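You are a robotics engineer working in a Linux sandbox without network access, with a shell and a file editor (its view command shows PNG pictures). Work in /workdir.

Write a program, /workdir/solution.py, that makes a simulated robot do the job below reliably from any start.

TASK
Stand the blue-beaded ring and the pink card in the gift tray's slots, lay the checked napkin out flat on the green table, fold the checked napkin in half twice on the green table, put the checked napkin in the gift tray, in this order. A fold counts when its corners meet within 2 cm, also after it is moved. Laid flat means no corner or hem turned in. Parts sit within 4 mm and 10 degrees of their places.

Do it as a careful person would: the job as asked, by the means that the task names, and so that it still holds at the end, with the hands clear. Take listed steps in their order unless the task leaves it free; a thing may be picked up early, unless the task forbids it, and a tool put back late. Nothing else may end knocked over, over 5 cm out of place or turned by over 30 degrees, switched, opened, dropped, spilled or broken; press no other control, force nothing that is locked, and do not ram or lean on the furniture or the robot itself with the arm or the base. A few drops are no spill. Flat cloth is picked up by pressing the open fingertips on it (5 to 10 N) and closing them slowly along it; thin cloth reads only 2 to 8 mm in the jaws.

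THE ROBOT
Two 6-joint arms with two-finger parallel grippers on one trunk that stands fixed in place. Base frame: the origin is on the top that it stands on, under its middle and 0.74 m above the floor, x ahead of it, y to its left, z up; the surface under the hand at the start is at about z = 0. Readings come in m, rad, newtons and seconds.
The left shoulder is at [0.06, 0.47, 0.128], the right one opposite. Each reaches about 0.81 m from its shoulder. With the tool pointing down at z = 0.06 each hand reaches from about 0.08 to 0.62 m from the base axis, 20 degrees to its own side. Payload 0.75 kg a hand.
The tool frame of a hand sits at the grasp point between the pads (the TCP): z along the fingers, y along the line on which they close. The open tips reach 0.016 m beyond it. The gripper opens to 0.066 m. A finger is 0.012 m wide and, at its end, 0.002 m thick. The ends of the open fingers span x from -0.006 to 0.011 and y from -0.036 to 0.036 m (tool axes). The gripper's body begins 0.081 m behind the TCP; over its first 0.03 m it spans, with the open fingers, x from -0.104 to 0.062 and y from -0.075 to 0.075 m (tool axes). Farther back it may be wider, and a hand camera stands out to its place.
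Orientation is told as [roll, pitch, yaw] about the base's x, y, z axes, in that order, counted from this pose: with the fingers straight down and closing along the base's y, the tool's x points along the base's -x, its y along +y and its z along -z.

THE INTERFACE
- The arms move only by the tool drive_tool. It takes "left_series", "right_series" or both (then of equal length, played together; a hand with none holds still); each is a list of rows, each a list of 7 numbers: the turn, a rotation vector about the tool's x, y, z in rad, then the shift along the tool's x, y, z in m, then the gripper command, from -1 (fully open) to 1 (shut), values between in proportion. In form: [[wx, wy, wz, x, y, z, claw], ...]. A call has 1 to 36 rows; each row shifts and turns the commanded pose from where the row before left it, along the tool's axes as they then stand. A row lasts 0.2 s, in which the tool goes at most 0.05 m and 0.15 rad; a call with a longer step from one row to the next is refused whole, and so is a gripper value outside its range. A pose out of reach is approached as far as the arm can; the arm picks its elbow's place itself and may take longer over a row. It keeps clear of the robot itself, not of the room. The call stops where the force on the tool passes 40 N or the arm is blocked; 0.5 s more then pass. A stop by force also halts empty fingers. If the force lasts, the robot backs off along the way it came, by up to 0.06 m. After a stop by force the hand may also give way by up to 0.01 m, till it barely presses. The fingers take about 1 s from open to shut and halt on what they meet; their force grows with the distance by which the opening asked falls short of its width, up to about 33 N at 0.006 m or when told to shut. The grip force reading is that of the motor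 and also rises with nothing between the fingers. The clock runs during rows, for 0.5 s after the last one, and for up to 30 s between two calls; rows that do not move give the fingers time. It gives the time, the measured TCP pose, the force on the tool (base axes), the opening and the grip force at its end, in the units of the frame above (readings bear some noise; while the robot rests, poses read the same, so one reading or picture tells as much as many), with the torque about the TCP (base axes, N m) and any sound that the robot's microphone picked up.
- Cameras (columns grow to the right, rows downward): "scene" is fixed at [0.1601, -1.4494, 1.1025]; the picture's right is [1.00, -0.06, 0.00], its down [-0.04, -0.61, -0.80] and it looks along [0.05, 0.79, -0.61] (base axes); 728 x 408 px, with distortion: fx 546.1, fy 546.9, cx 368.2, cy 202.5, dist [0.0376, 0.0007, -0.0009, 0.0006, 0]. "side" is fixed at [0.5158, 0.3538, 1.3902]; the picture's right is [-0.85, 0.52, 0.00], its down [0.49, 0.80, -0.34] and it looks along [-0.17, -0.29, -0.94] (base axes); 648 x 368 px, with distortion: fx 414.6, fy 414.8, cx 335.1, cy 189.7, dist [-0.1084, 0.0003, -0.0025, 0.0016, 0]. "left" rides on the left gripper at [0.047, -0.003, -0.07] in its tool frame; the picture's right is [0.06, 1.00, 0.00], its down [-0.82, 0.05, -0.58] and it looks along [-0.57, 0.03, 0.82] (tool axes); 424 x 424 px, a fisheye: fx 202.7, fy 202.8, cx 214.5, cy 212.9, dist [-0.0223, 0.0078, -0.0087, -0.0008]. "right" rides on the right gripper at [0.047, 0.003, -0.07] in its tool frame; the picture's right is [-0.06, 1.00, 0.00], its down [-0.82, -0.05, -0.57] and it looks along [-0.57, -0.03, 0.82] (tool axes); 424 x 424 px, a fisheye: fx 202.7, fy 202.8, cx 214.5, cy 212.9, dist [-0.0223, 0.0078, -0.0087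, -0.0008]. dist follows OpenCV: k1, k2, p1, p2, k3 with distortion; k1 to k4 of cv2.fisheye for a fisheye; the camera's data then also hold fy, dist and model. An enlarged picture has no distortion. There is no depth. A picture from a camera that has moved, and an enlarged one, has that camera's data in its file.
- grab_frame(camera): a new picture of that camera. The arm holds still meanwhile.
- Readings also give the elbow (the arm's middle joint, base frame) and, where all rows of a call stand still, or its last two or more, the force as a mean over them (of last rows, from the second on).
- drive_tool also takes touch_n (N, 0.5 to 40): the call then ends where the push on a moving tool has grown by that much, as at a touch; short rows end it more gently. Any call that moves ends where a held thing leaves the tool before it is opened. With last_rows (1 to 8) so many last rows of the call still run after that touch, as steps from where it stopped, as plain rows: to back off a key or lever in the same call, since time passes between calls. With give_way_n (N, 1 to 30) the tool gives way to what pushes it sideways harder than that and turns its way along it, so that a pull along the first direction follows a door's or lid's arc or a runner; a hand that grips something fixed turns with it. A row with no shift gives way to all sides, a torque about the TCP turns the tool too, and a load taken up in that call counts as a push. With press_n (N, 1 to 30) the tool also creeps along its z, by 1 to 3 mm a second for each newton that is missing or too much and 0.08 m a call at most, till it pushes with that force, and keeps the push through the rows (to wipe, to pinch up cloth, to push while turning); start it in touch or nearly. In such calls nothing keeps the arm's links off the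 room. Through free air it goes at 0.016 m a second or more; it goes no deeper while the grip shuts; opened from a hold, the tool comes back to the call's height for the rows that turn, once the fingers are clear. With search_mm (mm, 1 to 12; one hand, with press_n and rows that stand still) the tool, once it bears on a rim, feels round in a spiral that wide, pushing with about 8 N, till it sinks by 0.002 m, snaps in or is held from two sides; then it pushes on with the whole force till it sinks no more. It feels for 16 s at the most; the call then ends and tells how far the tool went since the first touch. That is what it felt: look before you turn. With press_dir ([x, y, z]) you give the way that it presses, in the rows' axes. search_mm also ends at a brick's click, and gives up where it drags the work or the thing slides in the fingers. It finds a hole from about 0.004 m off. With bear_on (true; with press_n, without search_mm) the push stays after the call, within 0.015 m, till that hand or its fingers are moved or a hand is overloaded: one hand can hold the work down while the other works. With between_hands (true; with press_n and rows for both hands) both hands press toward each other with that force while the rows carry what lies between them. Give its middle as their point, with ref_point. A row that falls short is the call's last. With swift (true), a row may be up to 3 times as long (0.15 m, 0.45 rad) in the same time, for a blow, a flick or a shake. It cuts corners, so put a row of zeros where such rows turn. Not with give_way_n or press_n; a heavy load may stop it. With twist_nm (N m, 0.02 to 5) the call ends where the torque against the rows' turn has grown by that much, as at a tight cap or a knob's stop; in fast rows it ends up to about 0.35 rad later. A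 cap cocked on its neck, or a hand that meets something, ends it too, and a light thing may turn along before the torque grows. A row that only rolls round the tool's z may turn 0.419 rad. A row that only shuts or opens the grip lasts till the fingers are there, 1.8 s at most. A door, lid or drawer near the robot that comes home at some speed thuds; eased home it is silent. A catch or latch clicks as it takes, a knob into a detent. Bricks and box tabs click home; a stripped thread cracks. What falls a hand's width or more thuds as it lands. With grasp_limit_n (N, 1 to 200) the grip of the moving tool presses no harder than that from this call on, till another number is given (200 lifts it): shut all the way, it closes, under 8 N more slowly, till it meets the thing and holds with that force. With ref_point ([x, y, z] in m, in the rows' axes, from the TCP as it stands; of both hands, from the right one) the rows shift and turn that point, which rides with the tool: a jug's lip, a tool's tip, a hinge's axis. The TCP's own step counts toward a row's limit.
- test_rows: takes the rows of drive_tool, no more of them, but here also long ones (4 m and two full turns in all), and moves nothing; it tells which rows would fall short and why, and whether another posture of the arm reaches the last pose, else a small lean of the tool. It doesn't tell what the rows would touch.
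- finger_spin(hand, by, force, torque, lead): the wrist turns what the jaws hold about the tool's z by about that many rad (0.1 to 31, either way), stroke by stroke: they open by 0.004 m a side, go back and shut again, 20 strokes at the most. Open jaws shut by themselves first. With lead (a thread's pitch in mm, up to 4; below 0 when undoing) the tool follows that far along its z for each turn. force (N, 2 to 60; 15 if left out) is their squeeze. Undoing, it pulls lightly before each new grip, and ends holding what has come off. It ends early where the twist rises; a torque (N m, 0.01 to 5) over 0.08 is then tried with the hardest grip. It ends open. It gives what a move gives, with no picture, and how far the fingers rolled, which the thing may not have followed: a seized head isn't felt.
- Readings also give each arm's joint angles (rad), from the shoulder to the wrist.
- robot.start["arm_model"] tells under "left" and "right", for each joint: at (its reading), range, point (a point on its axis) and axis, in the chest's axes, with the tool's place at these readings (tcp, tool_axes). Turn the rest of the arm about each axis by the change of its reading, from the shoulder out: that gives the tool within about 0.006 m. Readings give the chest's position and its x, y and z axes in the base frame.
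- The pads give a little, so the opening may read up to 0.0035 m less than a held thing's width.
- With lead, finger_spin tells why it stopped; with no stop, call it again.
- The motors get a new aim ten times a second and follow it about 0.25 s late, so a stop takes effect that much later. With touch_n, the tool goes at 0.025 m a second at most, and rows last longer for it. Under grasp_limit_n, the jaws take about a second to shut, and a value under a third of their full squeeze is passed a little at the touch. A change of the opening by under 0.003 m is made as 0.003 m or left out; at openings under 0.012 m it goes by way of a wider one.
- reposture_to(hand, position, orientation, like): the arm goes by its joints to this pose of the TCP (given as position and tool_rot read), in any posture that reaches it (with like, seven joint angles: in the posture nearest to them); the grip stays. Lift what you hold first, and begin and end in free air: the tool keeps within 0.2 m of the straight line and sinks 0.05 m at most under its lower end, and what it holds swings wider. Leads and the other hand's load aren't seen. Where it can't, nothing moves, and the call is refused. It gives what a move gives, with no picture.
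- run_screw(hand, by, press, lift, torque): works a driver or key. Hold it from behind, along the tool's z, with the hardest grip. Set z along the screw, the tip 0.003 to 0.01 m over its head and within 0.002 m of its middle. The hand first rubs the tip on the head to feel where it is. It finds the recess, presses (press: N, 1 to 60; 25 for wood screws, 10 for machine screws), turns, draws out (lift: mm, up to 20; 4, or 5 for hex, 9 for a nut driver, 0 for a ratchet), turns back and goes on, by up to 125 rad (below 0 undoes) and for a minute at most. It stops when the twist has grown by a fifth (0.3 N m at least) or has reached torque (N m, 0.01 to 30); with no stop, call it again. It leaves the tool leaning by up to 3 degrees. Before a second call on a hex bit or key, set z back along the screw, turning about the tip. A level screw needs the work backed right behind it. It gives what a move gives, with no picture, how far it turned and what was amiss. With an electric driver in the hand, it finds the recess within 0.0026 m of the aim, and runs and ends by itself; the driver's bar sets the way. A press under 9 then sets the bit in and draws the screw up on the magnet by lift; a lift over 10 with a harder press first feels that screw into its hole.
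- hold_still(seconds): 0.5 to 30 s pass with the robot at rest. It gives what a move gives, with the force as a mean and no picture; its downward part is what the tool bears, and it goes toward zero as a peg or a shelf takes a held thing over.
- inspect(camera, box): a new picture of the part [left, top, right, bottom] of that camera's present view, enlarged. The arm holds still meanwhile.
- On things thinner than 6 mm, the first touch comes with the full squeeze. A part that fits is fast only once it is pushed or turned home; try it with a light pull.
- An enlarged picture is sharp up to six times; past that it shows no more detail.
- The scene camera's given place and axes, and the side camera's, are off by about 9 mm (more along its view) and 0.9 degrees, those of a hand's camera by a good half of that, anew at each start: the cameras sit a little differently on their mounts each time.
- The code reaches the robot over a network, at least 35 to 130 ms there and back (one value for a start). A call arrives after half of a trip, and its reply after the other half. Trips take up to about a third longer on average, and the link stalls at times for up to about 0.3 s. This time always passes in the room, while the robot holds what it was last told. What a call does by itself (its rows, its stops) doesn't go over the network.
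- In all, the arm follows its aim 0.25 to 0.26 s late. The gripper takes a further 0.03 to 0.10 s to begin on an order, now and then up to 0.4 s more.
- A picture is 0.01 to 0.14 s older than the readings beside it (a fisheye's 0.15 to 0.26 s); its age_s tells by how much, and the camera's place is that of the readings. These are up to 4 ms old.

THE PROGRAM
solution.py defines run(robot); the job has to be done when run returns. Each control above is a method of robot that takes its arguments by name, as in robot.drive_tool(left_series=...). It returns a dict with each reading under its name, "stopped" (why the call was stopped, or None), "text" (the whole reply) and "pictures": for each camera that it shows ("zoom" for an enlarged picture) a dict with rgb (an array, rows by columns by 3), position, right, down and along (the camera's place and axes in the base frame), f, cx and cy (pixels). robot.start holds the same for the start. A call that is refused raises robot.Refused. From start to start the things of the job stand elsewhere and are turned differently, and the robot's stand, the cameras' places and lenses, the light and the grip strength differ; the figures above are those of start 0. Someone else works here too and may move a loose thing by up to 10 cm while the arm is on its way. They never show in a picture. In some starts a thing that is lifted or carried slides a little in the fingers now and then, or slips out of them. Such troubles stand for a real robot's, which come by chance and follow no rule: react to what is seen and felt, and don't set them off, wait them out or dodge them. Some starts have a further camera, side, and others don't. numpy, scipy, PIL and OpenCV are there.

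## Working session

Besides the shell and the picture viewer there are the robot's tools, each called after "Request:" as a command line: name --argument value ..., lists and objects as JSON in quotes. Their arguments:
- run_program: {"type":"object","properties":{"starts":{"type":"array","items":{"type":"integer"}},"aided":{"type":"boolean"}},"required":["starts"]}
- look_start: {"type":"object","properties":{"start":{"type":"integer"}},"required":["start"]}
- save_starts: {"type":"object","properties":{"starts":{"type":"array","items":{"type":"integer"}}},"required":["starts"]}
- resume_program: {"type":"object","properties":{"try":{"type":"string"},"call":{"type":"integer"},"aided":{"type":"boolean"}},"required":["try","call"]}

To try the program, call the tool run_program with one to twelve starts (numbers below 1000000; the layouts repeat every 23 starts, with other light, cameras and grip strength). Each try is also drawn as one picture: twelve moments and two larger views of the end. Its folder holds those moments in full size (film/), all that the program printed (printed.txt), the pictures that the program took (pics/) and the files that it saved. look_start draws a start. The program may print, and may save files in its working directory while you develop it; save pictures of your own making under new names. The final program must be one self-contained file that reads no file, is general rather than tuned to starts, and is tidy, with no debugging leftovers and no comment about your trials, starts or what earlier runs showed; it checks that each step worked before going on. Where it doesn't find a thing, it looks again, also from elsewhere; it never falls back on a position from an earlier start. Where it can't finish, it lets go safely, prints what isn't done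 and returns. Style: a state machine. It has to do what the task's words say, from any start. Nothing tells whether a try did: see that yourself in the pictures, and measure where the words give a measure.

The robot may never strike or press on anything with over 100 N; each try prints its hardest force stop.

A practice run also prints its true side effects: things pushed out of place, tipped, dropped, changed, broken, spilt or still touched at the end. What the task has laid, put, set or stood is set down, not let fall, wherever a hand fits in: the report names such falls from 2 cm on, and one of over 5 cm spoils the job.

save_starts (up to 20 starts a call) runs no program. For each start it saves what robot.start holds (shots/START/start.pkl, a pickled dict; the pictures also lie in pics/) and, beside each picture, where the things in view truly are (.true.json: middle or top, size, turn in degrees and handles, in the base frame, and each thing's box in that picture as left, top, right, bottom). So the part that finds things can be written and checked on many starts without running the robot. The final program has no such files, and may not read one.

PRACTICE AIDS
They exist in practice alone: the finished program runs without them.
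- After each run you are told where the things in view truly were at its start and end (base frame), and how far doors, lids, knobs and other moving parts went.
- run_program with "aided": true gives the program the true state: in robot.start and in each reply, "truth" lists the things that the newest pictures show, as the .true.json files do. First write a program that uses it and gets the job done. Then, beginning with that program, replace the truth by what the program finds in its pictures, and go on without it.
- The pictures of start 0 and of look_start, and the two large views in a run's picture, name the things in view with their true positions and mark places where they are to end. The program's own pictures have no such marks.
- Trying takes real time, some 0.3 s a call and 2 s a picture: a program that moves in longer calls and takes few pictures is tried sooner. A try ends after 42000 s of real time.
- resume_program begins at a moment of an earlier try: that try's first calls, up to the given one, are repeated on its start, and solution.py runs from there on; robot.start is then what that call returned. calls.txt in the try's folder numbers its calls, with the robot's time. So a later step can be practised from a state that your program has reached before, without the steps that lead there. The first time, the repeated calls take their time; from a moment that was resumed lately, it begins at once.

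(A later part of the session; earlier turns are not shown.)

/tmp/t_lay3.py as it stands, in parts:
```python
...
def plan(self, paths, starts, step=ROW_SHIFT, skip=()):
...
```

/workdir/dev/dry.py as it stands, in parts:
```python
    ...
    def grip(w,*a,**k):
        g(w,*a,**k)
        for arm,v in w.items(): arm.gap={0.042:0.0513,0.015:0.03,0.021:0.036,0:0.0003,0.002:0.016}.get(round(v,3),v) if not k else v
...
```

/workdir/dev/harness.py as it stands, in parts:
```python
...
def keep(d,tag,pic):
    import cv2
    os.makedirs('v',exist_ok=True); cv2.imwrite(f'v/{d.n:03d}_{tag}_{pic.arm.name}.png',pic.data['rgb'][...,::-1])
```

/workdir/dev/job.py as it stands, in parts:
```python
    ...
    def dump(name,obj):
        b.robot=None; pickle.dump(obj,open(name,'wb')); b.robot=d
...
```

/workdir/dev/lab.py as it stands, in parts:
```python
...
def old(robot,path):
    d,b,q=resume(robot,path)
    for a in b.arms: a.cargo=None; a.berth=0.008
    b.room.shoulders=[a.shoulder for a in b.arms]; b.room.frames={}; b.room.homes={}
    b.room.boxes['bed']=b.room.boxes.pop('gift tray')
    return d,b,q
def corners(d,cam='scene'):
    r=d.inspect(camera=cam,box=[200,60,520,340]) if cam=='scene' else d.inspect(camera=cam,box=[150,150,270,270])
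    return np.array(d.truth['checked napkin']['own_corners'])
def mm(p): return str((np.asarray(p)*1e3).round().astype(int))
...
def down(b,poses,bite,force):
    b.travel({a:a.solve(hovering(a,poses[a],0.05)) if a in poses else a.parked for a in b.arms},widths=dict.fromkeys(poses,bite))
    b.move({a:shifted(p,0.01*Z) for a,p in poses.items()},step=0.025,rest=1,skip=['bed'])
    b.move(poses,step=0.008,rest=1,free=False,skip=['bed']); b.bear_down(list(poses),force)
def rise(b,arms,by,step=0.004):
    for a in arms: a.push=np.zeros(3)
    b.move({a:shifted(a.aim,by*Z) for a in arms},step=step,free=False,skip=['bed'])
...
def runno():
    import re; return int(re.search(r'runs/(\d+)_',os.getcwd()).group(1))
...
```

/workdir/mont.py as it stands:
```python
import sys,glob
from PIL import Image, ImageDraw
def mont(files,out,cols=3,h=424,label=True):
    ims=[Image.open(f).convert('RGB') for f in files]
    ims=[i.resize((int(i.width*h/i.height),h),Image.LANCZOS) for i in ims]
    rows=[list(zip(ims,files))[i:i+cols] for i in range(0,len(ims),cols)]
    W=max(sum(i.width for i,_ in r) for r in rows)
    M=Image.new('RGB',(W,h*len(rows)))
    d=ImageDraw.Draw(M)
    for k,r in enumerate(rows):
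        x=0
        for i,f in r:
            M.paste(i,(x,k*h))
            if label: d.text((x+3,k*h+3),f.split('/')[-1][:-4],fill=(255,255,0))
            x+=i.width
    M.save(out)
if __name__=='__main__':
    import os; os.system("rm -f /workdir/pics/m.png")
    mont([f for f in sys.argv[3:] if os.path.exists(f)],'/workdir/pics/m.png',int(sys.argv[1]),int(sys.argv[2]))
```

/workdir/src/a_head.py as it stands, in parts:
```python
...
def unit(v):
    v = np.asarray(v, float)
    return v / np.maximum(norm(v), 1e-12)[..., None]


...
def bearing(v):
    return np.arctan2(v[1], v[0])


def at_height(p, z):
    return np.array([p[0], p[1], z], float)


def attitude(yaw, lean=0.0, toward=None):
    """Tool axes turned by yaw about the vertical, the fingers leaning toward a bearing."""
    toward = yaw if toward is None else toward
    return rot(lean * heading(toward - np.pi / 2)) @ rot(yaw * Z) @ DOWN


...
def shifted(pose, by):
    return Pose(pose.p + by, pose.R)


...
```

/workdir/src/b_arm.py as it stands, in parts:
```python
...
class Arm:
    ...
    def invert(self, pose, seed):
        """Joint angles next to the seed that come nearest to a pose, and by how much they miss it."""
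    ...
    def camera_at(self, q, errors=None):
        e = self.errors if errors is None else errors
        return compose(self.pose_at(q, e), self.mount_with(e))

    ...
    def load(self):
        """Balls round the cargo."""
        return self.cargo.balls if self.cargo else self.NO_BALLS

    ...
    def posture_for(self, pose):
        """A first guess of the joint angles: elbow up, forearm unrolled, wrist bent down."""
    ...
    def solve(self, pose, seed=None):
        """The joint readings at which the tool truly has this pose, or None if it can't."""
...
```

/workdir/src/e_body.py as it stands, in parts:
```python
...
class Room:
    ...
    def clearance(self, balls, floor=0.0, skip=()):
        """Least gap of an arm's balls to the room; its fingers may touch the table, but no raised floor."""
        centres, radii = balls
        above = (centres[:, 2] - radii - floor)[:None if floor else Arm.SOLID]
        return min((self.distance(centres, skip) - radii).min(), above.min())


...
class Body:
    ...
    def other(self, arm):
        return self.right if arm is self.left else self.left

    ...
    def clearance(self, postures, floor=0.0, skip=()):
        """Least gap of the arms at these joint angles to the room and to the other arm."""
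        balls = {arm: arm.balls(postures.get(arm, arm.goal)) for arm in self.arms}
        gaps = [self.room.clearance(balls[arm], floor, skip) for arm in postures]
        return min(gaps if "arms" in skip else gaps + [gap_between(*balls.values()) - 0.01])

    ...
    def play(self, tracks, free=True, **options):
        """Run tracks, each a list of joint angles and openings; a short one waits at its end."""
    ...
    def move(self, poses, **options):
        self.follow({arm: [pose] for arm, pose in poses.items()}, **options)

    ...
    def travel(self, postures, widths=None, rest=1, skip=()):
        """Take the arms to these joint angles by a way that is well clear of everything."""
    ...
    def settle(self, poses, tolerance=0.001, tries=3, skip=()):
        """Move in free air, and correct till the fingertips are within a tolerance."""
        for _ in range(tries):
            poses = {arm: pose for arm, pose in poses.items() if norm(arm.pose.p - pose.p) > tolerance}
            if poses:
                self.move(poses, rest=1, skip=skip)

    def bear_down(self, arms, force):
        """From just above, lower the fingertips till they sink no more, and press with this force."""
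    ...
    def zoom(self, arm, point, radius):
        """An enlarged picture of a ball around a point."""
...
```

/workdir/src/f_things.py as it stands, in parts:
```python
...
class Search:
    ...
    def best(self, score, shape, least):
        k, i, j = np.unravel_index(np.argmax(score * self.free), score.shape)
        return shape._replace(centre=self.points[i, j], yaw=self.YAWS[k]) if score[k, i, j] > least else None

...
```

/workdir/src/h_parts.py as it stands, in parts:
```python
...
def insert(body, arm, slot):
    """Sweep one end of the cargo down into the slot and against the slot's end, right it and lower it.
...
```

Request:
resume_program --try "012_start6" --call 124 --aided true

```text
start 6: the program ran to its end; ended at 225 s after 24 calls; force stops 0; side effects: none; picture: runs/051_start6/film.png
truly, at the start (base frame, m): blue-beaded ring middle [0.127, 0.292, 0.038], turned 159.0 degrees; pink card middle [0.236, 0.428, 0.038], turned -68.0 degrees; checked napkin middle [0.408, 0.293, 0.024], its own corners [[0.302, 0.297, 0.009], [0.389, 0.221, 0.001], [0.391, 0.221, 0.019], [0.433, 0.418, 0.003]], 19% lying open; green table top [0.33, 0.005, 0.0], turned -90.0 degrees; gift tray top [0.305, -0.33, 0.005], turned -90.0 degrees; card stand middle [0.237, 0.429, 0.013], turned -68.0 degrees; ring block middle [0.21, 0.275, 0.015], turned -90.0 degrees; gift tray middle [0.33, -0.33, 0.016], turned -90.0 degrees
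truly, at the end (base frame, m): blue-beaded ring middle [0.127, 0.292, 0.038], turned 159.0 degrees; pink card middle [0.236, 0.428, 0.038], turned -68.0 degrees; checked napkin middle [0.276, 0.044, 0.008], its own corners [[0.391, 0.105, 0.001], [0.285, 0.106, 0.001], [0.234, 0.123, 0.001], [0.369, 0.105, 0.001]], 32% lying open; green table top [0.33, 0.005, 0.0], turned -90.0 degrees; gift tray top [0.305, -0.33, 0.005], turned -90.0 degrees; gift tray middle [0.33, -0.33, 0.016], turned -90.0 degrees; ring block middle [0.21, 0.275, 0.015], turned -90.0 degrees
```

Request:
resume_program --try "012_start6" --call 124 --aided true

```text
start 6: the program ran to its end; ended at 227 s after 22 calls; force stops 0; side effects: gift napkin is still touched; picture: runs/052_start6/film.png
truly, at the start (base frame, m): blue-beaded ring middle [0.127, 0.292, 0.038], turned 159.0 degrees; pink card middle [0.236, 0.428, 0.038], turned -68.0 degrees; checked napkin middle [0.408, 0.293, 0.024], its own corners [[0.302, 0.297, 0.009], [0.389, 0.221, 0.001], [0.391, 0.221, 0.019], [0.433, 0.418, 0.003]], 19% lying open; green table top [0.33, 0.005, 0.0], turned -90.0 degrees; gift tray top [0.305, -0.33, 0.005], turned -90.0 degrees; card stand middle [0.237, 0.429, 0.013], turned -68.0 degrees; ring block middle [0.21, 0.275, 0.015], turned -90.0 degrees; gift tray middle [0.33, -0.33, 0.016], turned -90.0 degrees
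truly, at the end (base frame, m): blue-beaded ring middle [0.127, 0.292, 0.038], turned 159.0 degrees; pink card middle [0.236, 0.428, 0.038], turned -68.0 degrees; checked napkin middle [0.274, 0.044, 0.009], its own corners [[0.379, 0.1, 0.004], [0.223, 0.167, 0.004], [0.29, 0.075, 0.001], [0.386, 0.105, 0.001]], 31% lying open; green table top [0.33, 0.005, 0.0], turned -90.0 degrees; gift tray top [0.305, -0.33, 0.005], turned -90.0 degrees; gift tray middle [0.33, -0.33, 0.016], turned -90.0 degrees; ring block middle [0.21, 0.275, 0.015], turned -90.0 degrees
```

```bash
cd /workdir; tail -n 20 runs/051_*/out.txt runs/052_*/out.txt; python mont.py 5 330 runs/051_*/v/*.png runs/052_*/v/*.png
```

```text
==> runs/051_start6/out.txt <==
press [242  -1   5] 0.0636 [374  -3   3] 0.0629 top [390 160   4] [ 391 -173    9] low [391 168   1] [ 386 -174    1]
shut [242   2   5] 0.0043 [371  -3   3] 0.0037 top [390 128   4] [ 385 -139    3] low [388 143   1] [ 380 -150    1]
lifted [243  -1  21] 0.0024 [371  -2  17] 0.0024 top [398 122   4] [ 387 -134    1] low [390 145   3] [ 380 -149    1]
taut [240  90 209] 0.0024 [371  90 204] 0.0024 top [400  89  75] [366  68  60] low [305 105   1] [249  54   3]
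laid [239 -20   8] 0.0026 [373 -18   5] 0.0024 top [401 108   1] [374 113   1] low [291 116   1] [241 130   1]
open [236 -34   6] 0.0299 [373 -35   5] 0.0299 top [396 109   1] [375 109   1] low [291 116   1] [242 132   1]
end [236 -46  82] 0.0298 [374 -49  85] 0.0299 top [391 105   1] [369 105   1] low [285 106   1] [234 123   1]

==> runs/052_start6/out.txt <==
press [379   4   3] 0.0622 [237   2   6] 0.0627 top [390 160   4] [ 395 -171    5] low [391 168   1] [ 388 -172    1]
shut [377   3   3] 0.0094 [236   1   6] 0.0049 top [382 133   5] [ 393 -149   11] low [383 147   3] [ 389 -151    1]
lifted [377   1  23] 0.0092 [236   1  20] 0.0020 top [380 133   5] [ 393 -151    7] low [381 148   3] [ 389 -152    1]
taut [378  90 215] 0.0092 [234  87 207] 0.0020 top [390 107  85] [395  64  63] low [237 121   1] [298  47   1]
laid [377 -23  17] 0.0092 [233 -15  12] 0.0020 top [381 103   3] [388 107   1] low [224 168   3] [290  77   1]
open [375 -35  10] 0.0303 [231 -33   8] 0.0299 top [380 100   3] [387 105   1] low [223 168   5] [290  76   1]
FAIL NoWay('no way through [[0.38, -0.05, 0.03], [0.23, -0.04, 0.03]]') plan:125<follow:133<withdraw:114<run:22
```

View /workdir/pics/m.png

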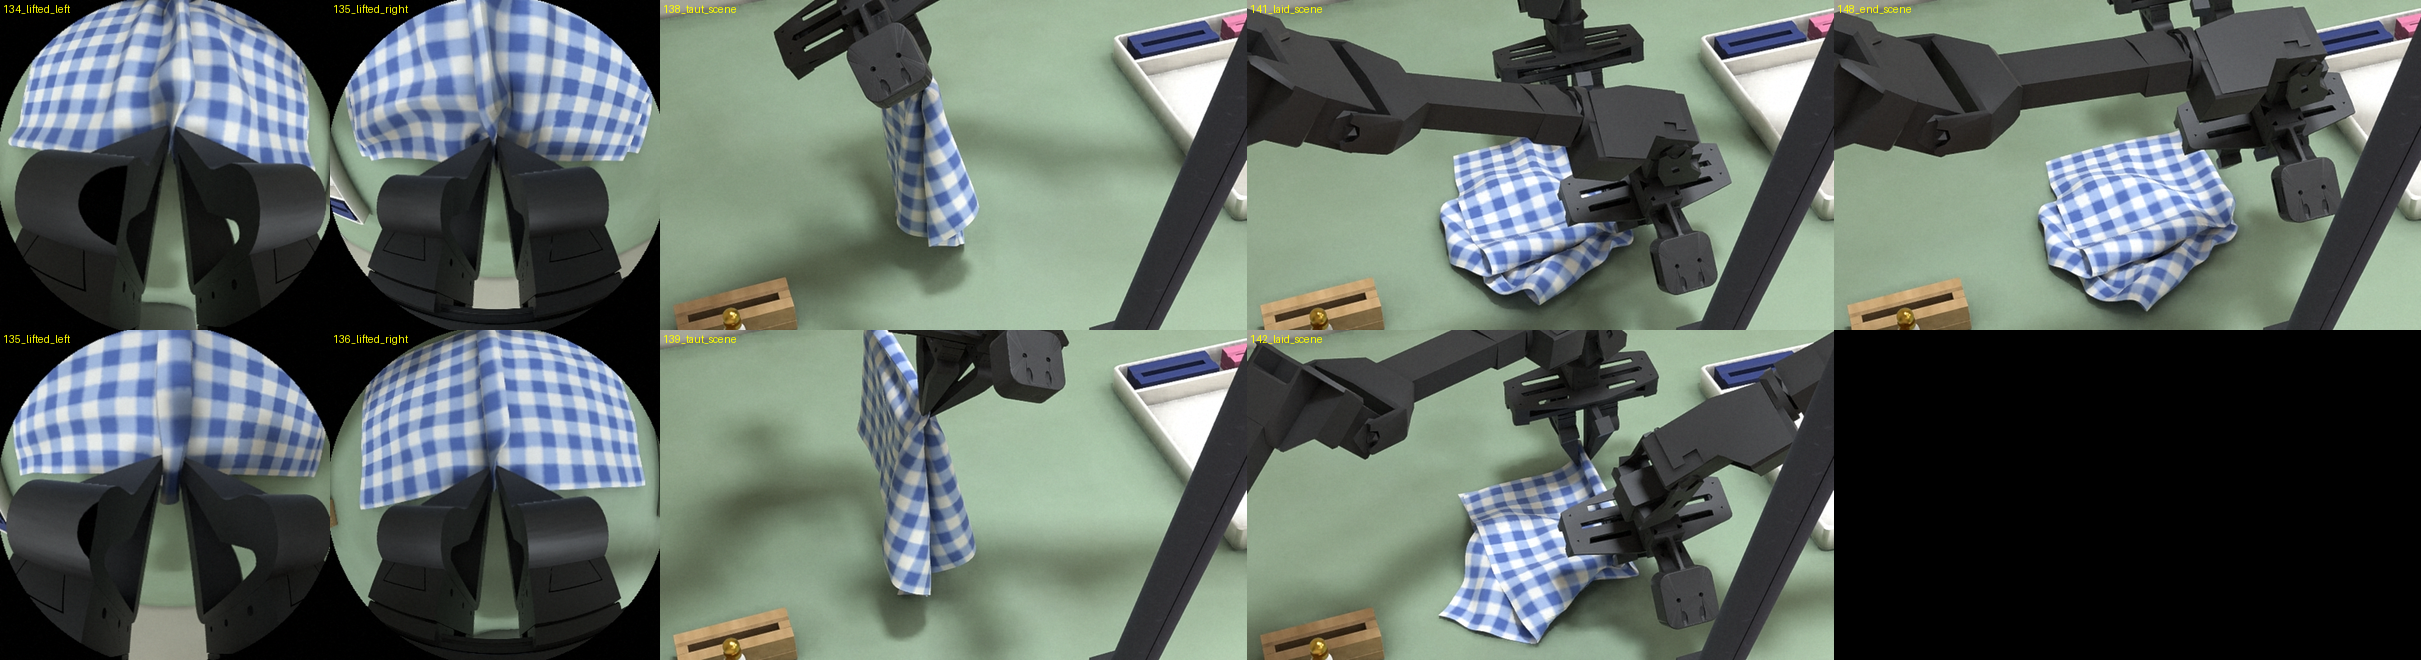

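```bash
cd /workdir; cat > solution.py <<'EOF'
import sys; sys.path.insert(0,'/workdir/dev')
from lab import *
@guarded
def run(robot):
    k=runno()-53
    d,b,q=old(robot,'/workdir/runs/012_start6/fold0.pkl'); L,R=b.arms; HOOK[0]=lambda *a:None
    def st(tag):
        C=corners(d); print(tag,'%s %.4f'%(mm(a.pose.p),a.gap),'top',mm(C[0]),mm(C[3]),'low',mm(C[1]),mm(C[2]))
        keep(d,tag,b.zoom(a,np.array([0.39,-0.002,0.008]),0.05))
    a=L; a.width=0.064
    pose=Pose(np.array([0.376,-0.002,TOUCH]),attitude(np.pi,0.6)); print(a.solve(pose), a.camera_at(a.solve(pose)).p)
    down(b,{a:pose},0.064,14); st('down')
    for w in (0.05,0.038,0.026,0.014,0.0):
        b.grip({a:w},pace=0.006); st('w%d'%(w*1e3))
    rise(b,[a],0.008); st('r8'); rise(b,[a],0.012); st('r20'); rise(b,[a],0.025,0.01); st('r45')
EOF
```

```text
(no output)
```

Request:
resume_program --try "012_start6" --call 124 --aided true

```text
start 6: the program ran to its end; ended at 193 s after 0 calls; force stops 0; side effects: none; picture: runs/053_start6/film.png
truly, at the start (base frame, m): blue-beaded ring middle [0.127, 0.292, 0.038], turned 159.0 degrees; pink card middle [0.236, 0.428, 0.038], turned -68.0 degrees; checked napkin middle [0.408, 0.293, 0.024], its own corners [[0.302, 0.297, 0.009], [0.389, 0.221, 0.001], [0.391, 0.221, 0.019], [0.433, 0.418, 0.003]], 19% lying open; green table top [0.33, 0.005, 0.0], turned -90.0 degrees; gift tray top [0.305, -0.33, 0.005], turned -90.0 degrees; card stand middle [0.237, 0.429, 0.013], turned -68.0 degrees; ring block middle [0.21, 0.275, 0.015], turned -90.0 degrees; gift tray middle [0.33, -0.33, 0.016], turned -90.0 degrees
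truly, at the end (base frame, m): blue-beaded ring middle [0.127, 0.292, 0.038], turned 159.0 degrees; pink card middle [0.236, 0.428, 0.038], turned -68.0 degrees; checked napkin middle [0.312, -0.001, 0.002], its own corners [[0.39, 0.161, 0.004], [0.39, 0.168, 0.001], [0.386, -0.174, 0.001], [0.393, -0.173, 0.003]], 50% lying open; green table top [0.33, 0.005, 0.0], turned -90.0 degrees; gift tray top [0.305, -0.33, 0.005], turned -90.0 degrees; ring block middle [0.21, 0.275, 0.015], turned -90.0 degrees; gift tray middle [0.33, -0.33, 0.016], turned -90.0 degrees; card stand middle [0.237, 0.429, 0.013], turned -68.0 degrees
```

```bash
cd /workdir; tail -n 20 runs/053_*/out.txt; python mont.py 5 380 runs/053_*/v/*.png
```

```text
FAIL TypeError("unsupported operand type(s) for +: 'NoneType' and 'float'") pose_at:85<camera_at:94<run:11Traceback (most recent call last):
  File "/workdir/mont.py", line 19, in <module>
    mont([f for f in sys.argv[3:] if os.path.exists(f)],'/workdir/pics/m.png',int(sys.argv[1]),int(sys.argv[2]))
    ~~~~^^^^^^^^^^^^^^^^^^^^^^^^^^^^^^^^^^^^^^^^^^^^^^^^^^^^^^^^^^^^^^^^^^^^^^^^^^^^^^^^^^^^^^^^^^^^^^^^^^^^^^^^
  File "/workdir/mont.py", line 7, in mont
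    W=max(sum(i.width for i,_ in r) for r in rows)
ValueError: max() iterable argument is empty
```

View /workdir/pics/m.png

```text
The path /workdir/pics/m.png does not exist. Please provide a valid path.
```

```bash
cd /workdir; cat > /tmp/t1.py <<'EOF'
import sys; sys.path.insert(0,'/workdir/dev')
from lab import *
n,start,T,b,q=pickle.load(open('/workdir/runs/012_start6/fold0.pkl','rb'))
for a in b.arms: a.cargo=None; a.berth=0.008
L,R=b.arms; print(L.limits, L.mount.p)
for a in b.arms:
  for yaw in (0,np.pi/2,-np.pi/2,np.pi):
    for lean in (0,0.3,0.5,0.8):
        pose=Pose(np.array([0.376,-0.002,TOUCH]),attitude(yaw,lean,np.pi)); s=a.solve(pose)
        raw=a.invert(pose,a.posture_for(pose))
        print(a.name,round(yaw,2),lean,s is not None,raw[0].round(2),round(raw[1],4))
EOF
python /tmp/t1.py
```

```text
[[-3.0543  3.0543]
 [-1.8151  1.2217]
 [ 0.0349  3.1067]
 [-3.0543  3.0543]
 [-1.8326  2.1991]
 [-3.0543  3.0543]] [ 0.045  -0.0022 -0.0864]
left 0 0 True [0.98 0.91 0.81 0.   1.42 0.97] 0.0
left 0 0.3 False [0.89 1.03 0.61 0.22 1.68 0.89] 0.0084
left 0 0.5 False [0.84 1.21 0.31 0.37 1.94 0.91] 0.0438
left 0 0.8 False [0.78 1.31 0.25 0.54 2.12 0.9 ] 0.0864
left 1.57 0 True [0.98 0.88 0.86 0.   1.4  2.55] 0.0
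left 1.57 0.3 False [0.89 0.99 0.69 0.22 1.64 2.45] 0.0031
left 1.57 0.5 False [0.84 1.21 0.32 0.37 1.94 2.48] 0.0388
left 1.57 0.8 False [0.78 1.31 0.25 0.54 2.13 2.48] 0.0818
left -1.57 0 True [ 0.98  0.92  0.8  -0.    1.43 -0.59] 0.0
left -1.57 0.3 False [ 0.9   1.03  0.62  0.22  1.68 -0.67] 0.0091
left -1.57 0.5 False [ 0.85  1.21  0.31  0.37  1.94 -0.66] 0.0447
left -1.57 0.8 False [ 0.79  1.31  0.24  0.54  2.13 -0.66] 0.0873
left 3.14 0 True [ 0.99  0.89  0.85 -0.    1.4  -2.16] 0.0
left 3.14 0.3 False [ 0.9   1.22  0.23  0.24  1.87 -2.19] 0.0089
left 3.14 0.5 False [ 0.85  1.21  0.32  0.37  1.94 -2.23] 0.0397
left 3.14 0.8 False [ 0.79  1.31  0.24  0.55  2.13 -2.23] 0.0827
right 0 0 True [0.97 0.89 0.84 0.   1.41 0.97] 0.0
right 0 0.3 False [0.88 1.32 0.03 0.25 1.97 0.96] 0.0059
right 0 0.5 False [0.84 1.21 0.32 0.37 1.94 0.9 ] 0.0404
right 0 0.8 False [0.78 1.31 0.25 0.54 2.13 0.9 ] 0.0831
right 1.57 0 True [ 0.98  0.9   0.83 -0.    1.41 -0.59] 0.0
right 1.57 0.3 False [ 0.89  1.25  0.16  0.24  1.91 -0.62] 0.0124
right 1.57 0.5 False [ 0.84  1.21  0.32  0.37  1.94 -0.66] 0.0413
right 1.57 0.8 False [ 0.79  1.31  0.25  0.54  2.13 -0.66] 0.0841
right -1.57 0 True [0.97 0.87 0.89 0.   1.38 2.54] 0.0
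right -1.57 0.3 False [0.89 1.23 0.21 0.24 1.88 2.51] 0.0
right -1.57 0.5 False [0.84 1.21 0.32 0.37 1.94 2.48] 0.0355
right -1.57 0.8 False [0.78 1.31 0.25 0.55 2.13 2.47] 0.0786
right 3.14 0 True [ 0.98  0.87  0.88 -0.    1.39 -2.16] 0.0
right 3.14 0.3 False [ 0.89  1.28  0.1   0.25  1.94 -2.18] 0.0009
right 3.14 0.5 False [ 0.84  1.21  0.32  0.37  1.94 -2.23] 0.0364
right 3.14 0.8 False [ 0.78  1.3   0.25  0.55  2.13 -2.23] 0.0796
```

```bash
cd /workdir; sed -i 's/attitude(np.pi,0.6))/attitude(np.pi,0.05))/; s/runno()-53/runno()-54/' solution.py
```

```text
(no output)
```

Request:
resume_program --try "012_start6" --call 124 --aided true

```text
start 6: the program ran to its end; ended at 209 s after 18 calls; force stops 0; side effects: gift napkin is still touched; picture: runs/054_start6/film.png
truly, at the start (base frame, m): blue-beaded ring middle [0.127, 0.292, 0.038], turned 159.0 degrees; pink card middle [0.236, 0.428, 0.038], turned -68.0 degrees; checked napkin middle [0.408, 0.293, 0.024], its own corners [[0.302, 0.297, 0.009], [0.389, 0.221, 0.001], [0.391, 0.221, 0.019], [0.433, 0.418, 0.003]], 19% lying open; green table top [0.33, 0.005, 0.0], turned -90.0 degrees; gift tray top [0.305, -0.33, 0.005], turned -90.0 degrees; card stand middle [0.237, 0.429, 0.013], turned -68.0 degrees; ring block middle [0.21, 0.275, 0.015], turned -90.0 degrees; gift tray middle [0.33, -0.33, 0.016], turned -90.0 degrees
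truly, at the end (base frame, m): blue-beaded ring middle [0.127, 0.292, 0.038], turned 159.0 degrees; pink card middle [0.236, 0.428, 0.038], turned -68.0 degrees; checked napkin middle [0.322, 0.001, 0.003], its own corners [[0.413, 0.131, 0.004], [0.409, 0.147, 0.001], [0.407, -0.147, 0.001], [0.414, -0.143, 0.003]], 45% lying open; green table top [0.33, 0.005, 0.0], turned -90.0 degrees; gift tray top [0.305, -0.33, 0.005], turned -90.0 degrees; gift tray middle [0.33, -0.33, 0.016], turned -90.0 degrees; ring block middle [0.21, 0.275, 0.015], turned -90.0 degrees; fretwork pane middle [0.142, -0.7, 0.053], turned 0.0 degrees; fretwork pane middle [0.142, -0.75, 0.053], turned 0.0 degrees
```

```bash
cd /workdir; tail -n 20 runs/054_*/out.txt; python mont.py 5 380 runs/054_*/v/*.png
```

```text
[ 0.9648  0.9195  0.7917  0.0645  1.4481 -2.1743] [0.4156 0.0019 0.084 ]
down [375  -2   3] 0.0624 top [390 161   4] [ 394 -171    4] low [391 168   1] [ 388 -172    1]
w50 [375  -2   3] 0.0503 top [397 152   4] [ 400 -163    5] low [398 159   1] [ 393 -164    1]
w38 [375  -1   3] 0.0371 top [403 146   4] [ 405 -157    6] low [404 153   1] [ 398 -158    1]
w26 [375  -1   3] 0.0248 top [407 141   4] [ 411 -148    6] low [409 148   1] [ 404 -150    1]
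   !! 141 ['stopped in row 1 (left hand): the held thing left the tool; the commanded pose is now the measured one']
FAIL Lost('stopped in row 1 (left hand): the held thing left the tool; the commanded pose is now the measured one') play:110<grip:213<run:14
```

View /workdir/pics/m.png

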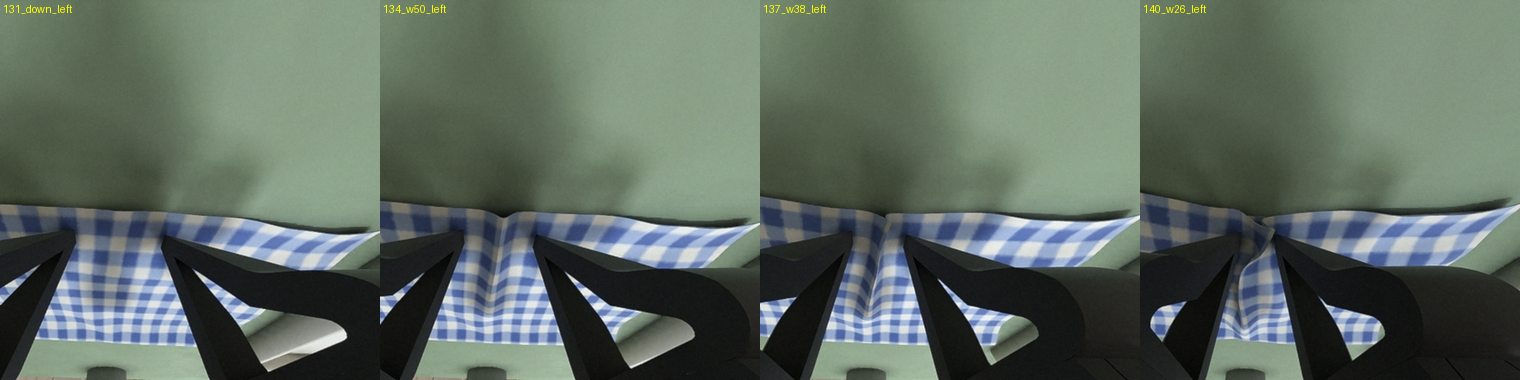

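```bash
cd /workdir; cat > solution.py <<'EOF'
import sys; sys.path.insert(0,'/workdir/dev')
from lab import *
def eye(b,a,q,at,out):
    o=b.other(a); best=None
    for dx,dy,yaw,lean,z in itertools.product((0.06,0.09,0.12,0.15),(0,-0.04,-0.08,-0.12),np.arange(-3,3.2,0.4),(0,0.3,0.6),(0.03,)):
        p=Pose(at_height(at+dx*out+dy*Y,z),attitude(yaw,lean,bearing(at-o.shoulder))); s=o.solve(p)
        if s is None: continue
        cam=o.camera_at(s); v=unit(at-cam.p); score=-(v@out)
        if v@cam.R[:,2]>0.5 and (best is None or score>best[0]) and b.clearance({a:q,o:s})>0.005: best=(score,s,cam.p)
    print(best); return best[1]
@guarded
def run(robot):
    k=runno()-55
    d,b,q=old(robot,'/workdir/runs/012_start6/fold0.pkl'); L,R=b.arms; HOOK[0]=lambda *a:None
    def st(tag):
        C=corners(d); print(tag,'%s %.4f'%(mm(a.pose.p),a.gap),'top',mm(C[0]),mm(C[3]),'low',mm(C[1]),mm(C[2]))
        keep(d,tag,b.zoom(R,np.array([0.39,-0.002,0.015]),0.04))
    def ok(f,*a,**k):
        try: f(*a,**k)
        except Lost: print('lost'); L.push=-14*Z*(f==b.grip); f(*a,**k)
    a=L; a.width=0.064
    pose=Pose(np.array([0.376,-0.002,TOUCH]),attitude(np.pi,-0.3))
    import pickle
    s=pickle.load(open('/tmp/eye.pkl','rb'))
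    down(b,{a:pose},0.064,14); b.travel({R:s},widths={R:OPEN})
    for w in (0.03,0.018,0.01,0.005):
        ok(b.grip,{a:w},pace=0.006); st('w%d'%(w*1e3))
    ok(rise,b,[a],0.008); st('r8'); ok(rise,b,[a],0.012); st('r20'); ok(rise,b,[a],0.025,0.01); st('r45')
EOF
cat > /tmp/t1.py <<'EOF'
import sys; sys.path.insert(0,'/workdir')
from solution import *
n,start,T,b,q=pickle.load(open('/workdir/runs/012_start6/fold0.pkl','rb'))
for a in b.arms: a.cargo=None; a.berth=0.008
b.room.shoulders=[a.shoulder for a in b.arms]
L,R=b.arms; L.width=0.064; R.width=OPEN
pose=Pose(np.array([0.376,-0.002,TOUCH]),attitude(np.pi,-0.3))
s=eye(b,L,L.solve(pose),np.array([0.39,0,0.01]),X); pickle.dump(s,open('/workdir/dev/eye.pkl','wb'))
EOF
python /tmp/t1.py; sed -i 's#/tmp/eye.pkl#/workdir/dev/eye.pkl#' solution.py
```

```text
(np.float64(0.8149170217052127), array([ 0.7134,  0.9558,  0.6759,  0.0561,  1.2102, -2.989 ]), array([ 0.565 , -0.0435,  0.1266]))
```

Request:
resume_program --try "012_start6" --call 124 --aided true

```text
start 6: the program ran to its end; ended at 224 s after 29 calls; force stops 0; side effects: gift napkin is still touched; picture: runs/055_start6/film.png
truly, at the start (base frame, m): blue-beaded ring middle [0.127, 0.292, 0.038], turned 159.0 degrees; pink card middle [0.236, 0.428, 0.038], turned -68.0 degrees; checked napkin middle [0.408, 0.293, 0.024], its own corners [[0.302, 0.297, 0.009], [0.389, 0.221, 0.001], [0.391, 0.221, 0.019], [0.433, 0.418, 0.003]], 19% lying open; green table top [0.33, 0.005, 0.0], turned -90.0 degrees; gift tray top [0.305, -0.33, 0.005], turned -90.0 degrees; card stand middle [0.237, 0.429, 0.013], turned -68.0 degrees; ring block middle [0.21, 0.275, 0.015], turned -90.0 degrees; gift tray middle [0.33, -0.33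, 0.016], turned -90.0 degrees
truly, at the end (base frame, m): blue-beaded ring middle [0.127, 0.292, 0.038], turned 159.0 degrees; pink card middle [0.236, 0.428, 0.038], turned -68.0 degrees; checked napkin middle [0.328, 0.005, 0.013], its own corners [[0.43, 0.112, 0.002], [0.411, 0.149, 0.002], [0.418, -0.122, 0.001], [0.423, -0.119, 0.006]], 43% lying open; green table top [0.33, 0.005, 0.0], turned -90.0 degrees; gift tray top [0.305, -0.33, 0.005], turned -90.0 degrees; ring block middle [0.21, 0.275, 0.015], turned -90.0 degrees; gift tray middle [0.33, -0.33, 0.016], turned -90.0 degrees
```

```bash
cd /workdir; tail -n 20 runs/055_*/out.txt; python mont.py 4 400 runs/055_*/v/*.png
```

```text
w30 [375   1   5] 0.0298 top [406 139   4] [ 409 -146    4] low [405 149   1] [ 403 -147    1]
w18 [375   0   5] 0.0177 top [416 131   2] [ 412 -138    5] low [406 149   1] [ 406 -140    1]
   !! 137 ['stopped in row 1 (left hand): the held thing left the tool; the commanded pose is now the measured one']
lost
w10 [374   1   5] 0.0122 top [417 130   2] [ 415 -132    5] low [406 151   1] [ 409 -133    1]
w5 [373   1   5] 0.0060 top [418 128   2] [ 415 -130    7] low [405 151   1] [ 410 -132    1]
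r8 [376  -4  16] 0.0060 top [423 122   2] [ 416 -133    4] low [406 153   2] [ 410 -134    1]
r20 [376  -2  22] 0.0060 top [424 121   2] [ 417 -132    5] low [406 153   2] [ 410 -134    1]
r45 [376  -1  48] 0.0060 top [430 112   2] [ 423 -119    6] low [411 149   2] [ 418 -122    1]
```

View /workdir/pics/m.png

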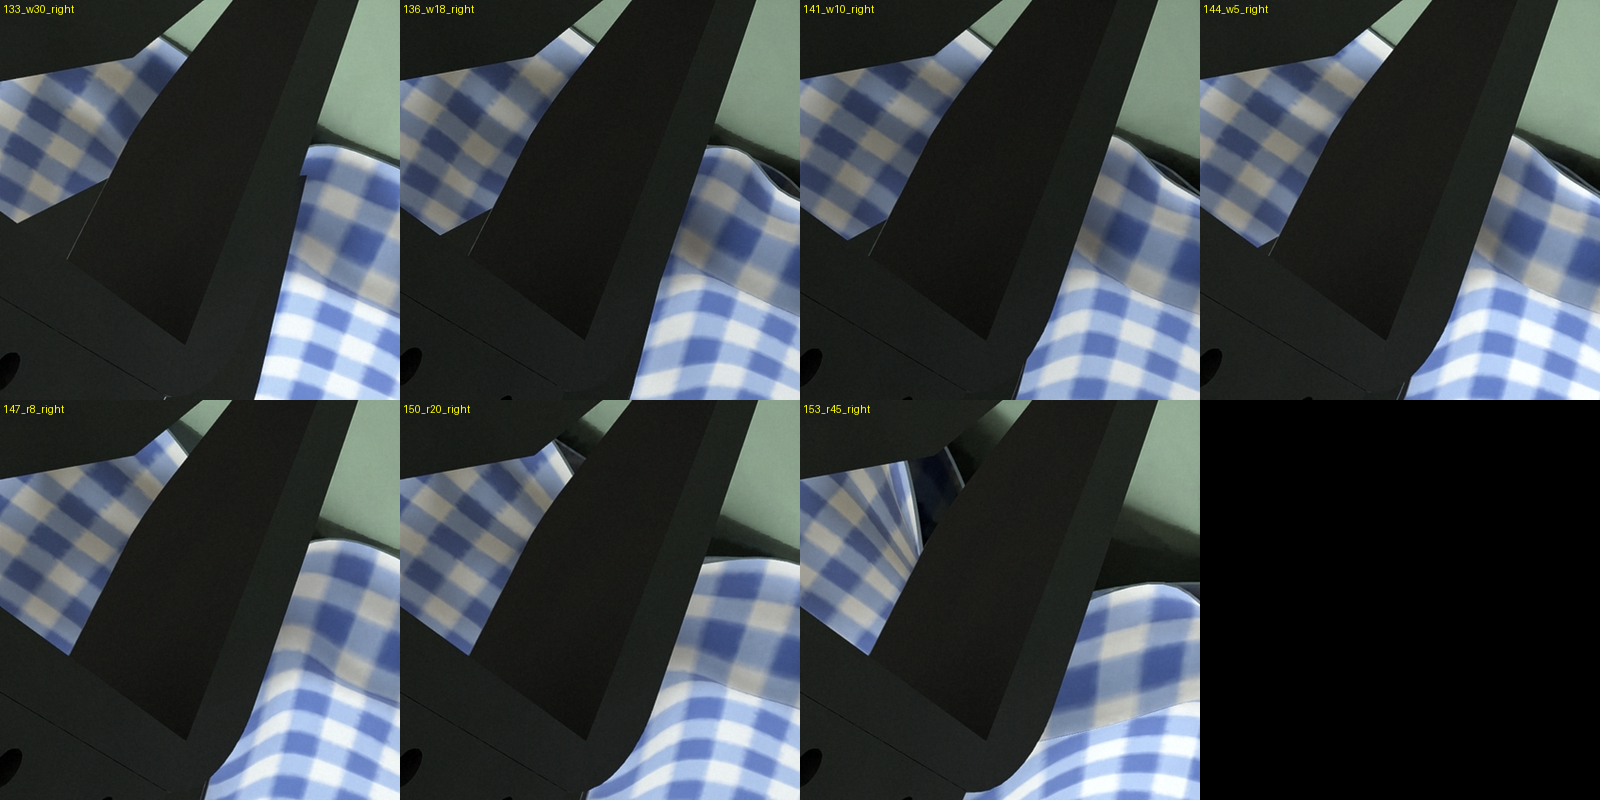

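```bash
cd /workdir; cat > solution.py <<'EOF'
import sys; sys.path.insert(0,'/workdir/dev')
from lab import *
LEAN=0.6
def poses(b):
    return {a:Pose(np.array([0.378,y,TOUCH+0.003]),attitude(np.pi,LEAN)) for a,y in zip(b.arms,(0.097,-0.105))}
@guarded
def run(robot):
    k=runno()-56
    d,b,q=old(robot,'/workdir/runs/012_start6/fold0.pkl'); L,R=b.arms; HOOK[0]=lambda *a:None
    ends={L:(0,1),R:(3,2)}
    def st(tag):
        C=corners(d); print(tag,*['%s %s gap %.4f top %s low %s |'%(a.name[0],mm(a.pose.p),a.gap,mm(C[i]),mm(C[j])) for a,(i,j) in ends.items()])
        for a in b.arms: keep(d,tag,b.zoom(a,at_height(P[a].p+0.012*X,0.01),0.045))
    P=poses(b); S={a:shifted(p,0.0*X) for a,p in P.items()}
    P={a:shifted(p,-0.04*X) for a,p in S.items()}
    down(b,{a:shifted(p,-0.1*X) for a,p in S.items()},0.064,2); b.move({a:shifted(a.aim,-0.04*X) for a in b.arms},step=0.012,free=False); rise(b,b.arms,0.015,0.008)
    b.move({a:shifted(p,0.012*Z) for a,p in P.items()},rest=1); b.move(P,step=0.008,rest=1,free=False); b.bear_down(b.arms,10)
    b.grip({L:0.038,R:0.046},pace=0.006); st('ridge')
    rise(b,b.arms,0.008)
    b.move({a:shifted(P[a],0.028*X+0.008*Z) for a in b.arms},step=0.01,rest=1); st('off')
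    W=0.036; Q={}
    for a in b.arms:
        Rr=rot(-a.side*0.17*X)@P[a].R; inner=at_height(P[a].p+0.022*X,0.005)
        Q[a]=Pose(inner+W/2*Rr[:,1]*np.sign(Rr[2,1]),Rr)
    b.move({a:shifted(Q[a],0.004*Z) for a in b.arms},step=0.01,rest=1,widths=dict.fromkeys(b.arms,W)); b.move(Q,rest=1); b.settle(Q); st('before')
    b.move({a:shifted(Q[a],-0.02*X) for a in b.arms},step=0.004,rest=1); st('in')
    paths={a:[shifted(a.aim,(-W/2*Q[a].R[:,1]*np.sign(Q[a].R[2,1])+0.005*Z)*(i+1)/6) for i in range(6)] for a in b.arms}
    b.play({a:[(q,W*(5-i)/6) for i,q in enumerate(pl)] for a,pl in b.plan(paths,{a:a.goal for a in b.arms}).items()},free=False); st('shut')
    rise(b,b.arms,0.02,0.006); rise(b,b.arms,0.06,0.02); st('up')
EOF
cat > /tmp/t1.py <<'EOF'
import sys; sys.path.insert(0,'/workdir')
from solution import *
n,start,T,b,q=pickle.load(open('/workdir/runs/012_start6/fold0.pkl','rb'))
for a in b.arms: a.cargo=None; a.berth=0.008; a.width=0.064
b.room.shoulders=[a.shoulder for a in b.arms]
for dx,dz in ((0,0),(-0.1,0),(-0.1,0.05),(-0.04,0),(-0.012,0.01),(-0.04,0.09)):
    s={a:a.solve(shifted(p,dx*X+dz*Z)) for a,p in poses(b).items()}
    print(dx,dz,[v is not None for v in s.values()],all(v is not None for v in s.values()) and b.clearance(s))
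EOF
python /tmp/t1.py
```

```text
0 0 [True, True] 0.020522770521843044
-0.1 0 [True, True] 0.020485979427687727
-0.1 0.05 [True, True] 0.020385271430546352
-0.04 0 [True, True] 0.020505812653336335
-0.012 0.01 [True, True] 0.020496643191879348
-0.04 0.09 [True, True] 0.02032840607016085
```

```bash
cd /workdir && ls && wc -l src/*.py dev/*.py && cat solution.py
```

```text
dev
mont.py
pics
runs
shots
show_truth.py
solution.py
src
start0
   135 src/a_head.py
   198 src/b_arm.py
   127 src/c_picture.py
   166 src/d_calib.py
   250 src/e_body.py
   169 src/f_map.py
   306 src/f_things.py
   359 src/g_cloth.py
   493 src/h_parts.py
   289 src/i_job.py
    83 dev/aided.py
    46 dev/base.py
    23 dev/build.py
    58 dev/cam.py
    34 dev/dry.py
    61 dev/edgefit.py
    42 dev/exp.py
    36 dev/fake.py
    77 dev/fingerfit.py
    17 dev/fric.py
    23 dev/gf2.py
    43 dev/glob_fit.py
    43 dev/harness.py
    63 dev/job.py
    25 dev/kin.py
    37 dev/lab.py
    41 dev/parts.py
    19 dev/sum.py
    20 dev/t_cal.py
    11 dev/t_col.py
    20 dev/t_col2.py
    13 dev/t_col3.py
    29 dev/t_dims.py
     6 dev/t_find.py
     9 dev/t_fing.py
    13 dev/t_fit.py
     8 dev/t_grain.py
    28 dev/t_lie2.py
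    23 dev/t_lie_grasp.py
    21 dev/t_lying.py
     7 dev/t_map.py
    18 dev/t_near.py
    16 dev/t_pat.py
    10 dev/t_plan.py
    19 dev/t_reach.py
    22 dev/t_rect.py
     8 dev/t_view.py
    17 dev/test_calib_offline.py
    21 dev/two.py
  3602 total
import sys; sys.path.insert(0,'/workdir/dev')
from lab import *
LEAN=0.6
def poses(b):
    return {a:Pose(np.array([0.378,y,TOUCH+0.003]),attitude(np.pi,LEAN)) for a,y in zip(b.arms,(0.097,-0.105))}
@guarded
def run(robot):
    k=runno()-56
    d,b,q=old(robot,'/workdir/runs/012_start6/fold0.pkl'); L,R=b.arms; HOOK[0]=lambda *a:None
    ends={L:(0,1),R:(3,2)}
    def st(tag):
        C=corners(d); print(tag,*['%s %s gap %.4f top %s low %s |'%(a.name[0],mm(a.pose.p),a.gap,mm(C[i]),mm(C[j])) for a,(i,j) in ends.items()])
        for a in b.arms: keep(d,tag,b.zoom(a,at_height(P[a].p+0.012*X,0.01),0.045))
    P=poses(b); S={a:shifted(p,0.0*X) for a,p in P.items()}
    P={a:shifted(p,-0.04*X) for a,p in S.items()}
    down(b,{a:shifted(p,-0.1*X) for a,p in S.items()},0.064,2); b.move({a:shifted(a.aim,-0.04*X) for a in b.arms},step=0.012,free=False); rise(b,b.arms,0.015,0.008)
    b.move({a:shifted(p,0.012*Z) for a,p in P.items()},rest=1); b.move(P,step=0.008,rest=1,free=False); b.bear_down(b.arms,10)
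    b.grip({L:0.038,R:0.046},pace=0.006); st('ridge')
    rise(b,b.arms,0.008)
    b.move({a:shifted(P[a],0.028*X+0.008*Z) for a in b.arms},step=0.01,rest=1); st('off')
    W=0.036; Q={}
    for a in b.arms:
        Rr=rot(-a.side*0.17*X)@P[a].R; inner=at_height(P[a].p+0.022*X,0.005)
        Q[a]=Pose(inner+W/2*Rr[:,1]*np.sign(Rr[2,1]),Rr)
    b.move({a:shifted(Q[a],0.004*Z) for a in b.arms},step=0.01,rest=1,widths=dict.fromkeys(b.arms,W)); b.move(Q,rest=1); b.settle(Q); st('before')
    b.move({a:shifted(Q[a],-0.02*X) for a in b.arms},step=0.004,rest=1); st('in')
    paths={a:[shifted(a.aim,(-W/2*Q[a].R[:,1]*np.sign(Q[a].R[2,1])+0.005*Z)*(i+1)/6) for i in range(6)] for a in b.arms}
    b.play({a:[(q,W*(5-i)/6) for i,q in enumerate(pl)] for a,pl in b.plan(paths,{a:a.goal for a in b.arms}).items()},free=False); st('shut')
    rise(b,b.arms,0.02,0.006); rise(b,b.arms,0.06,0.02); st('up')
```

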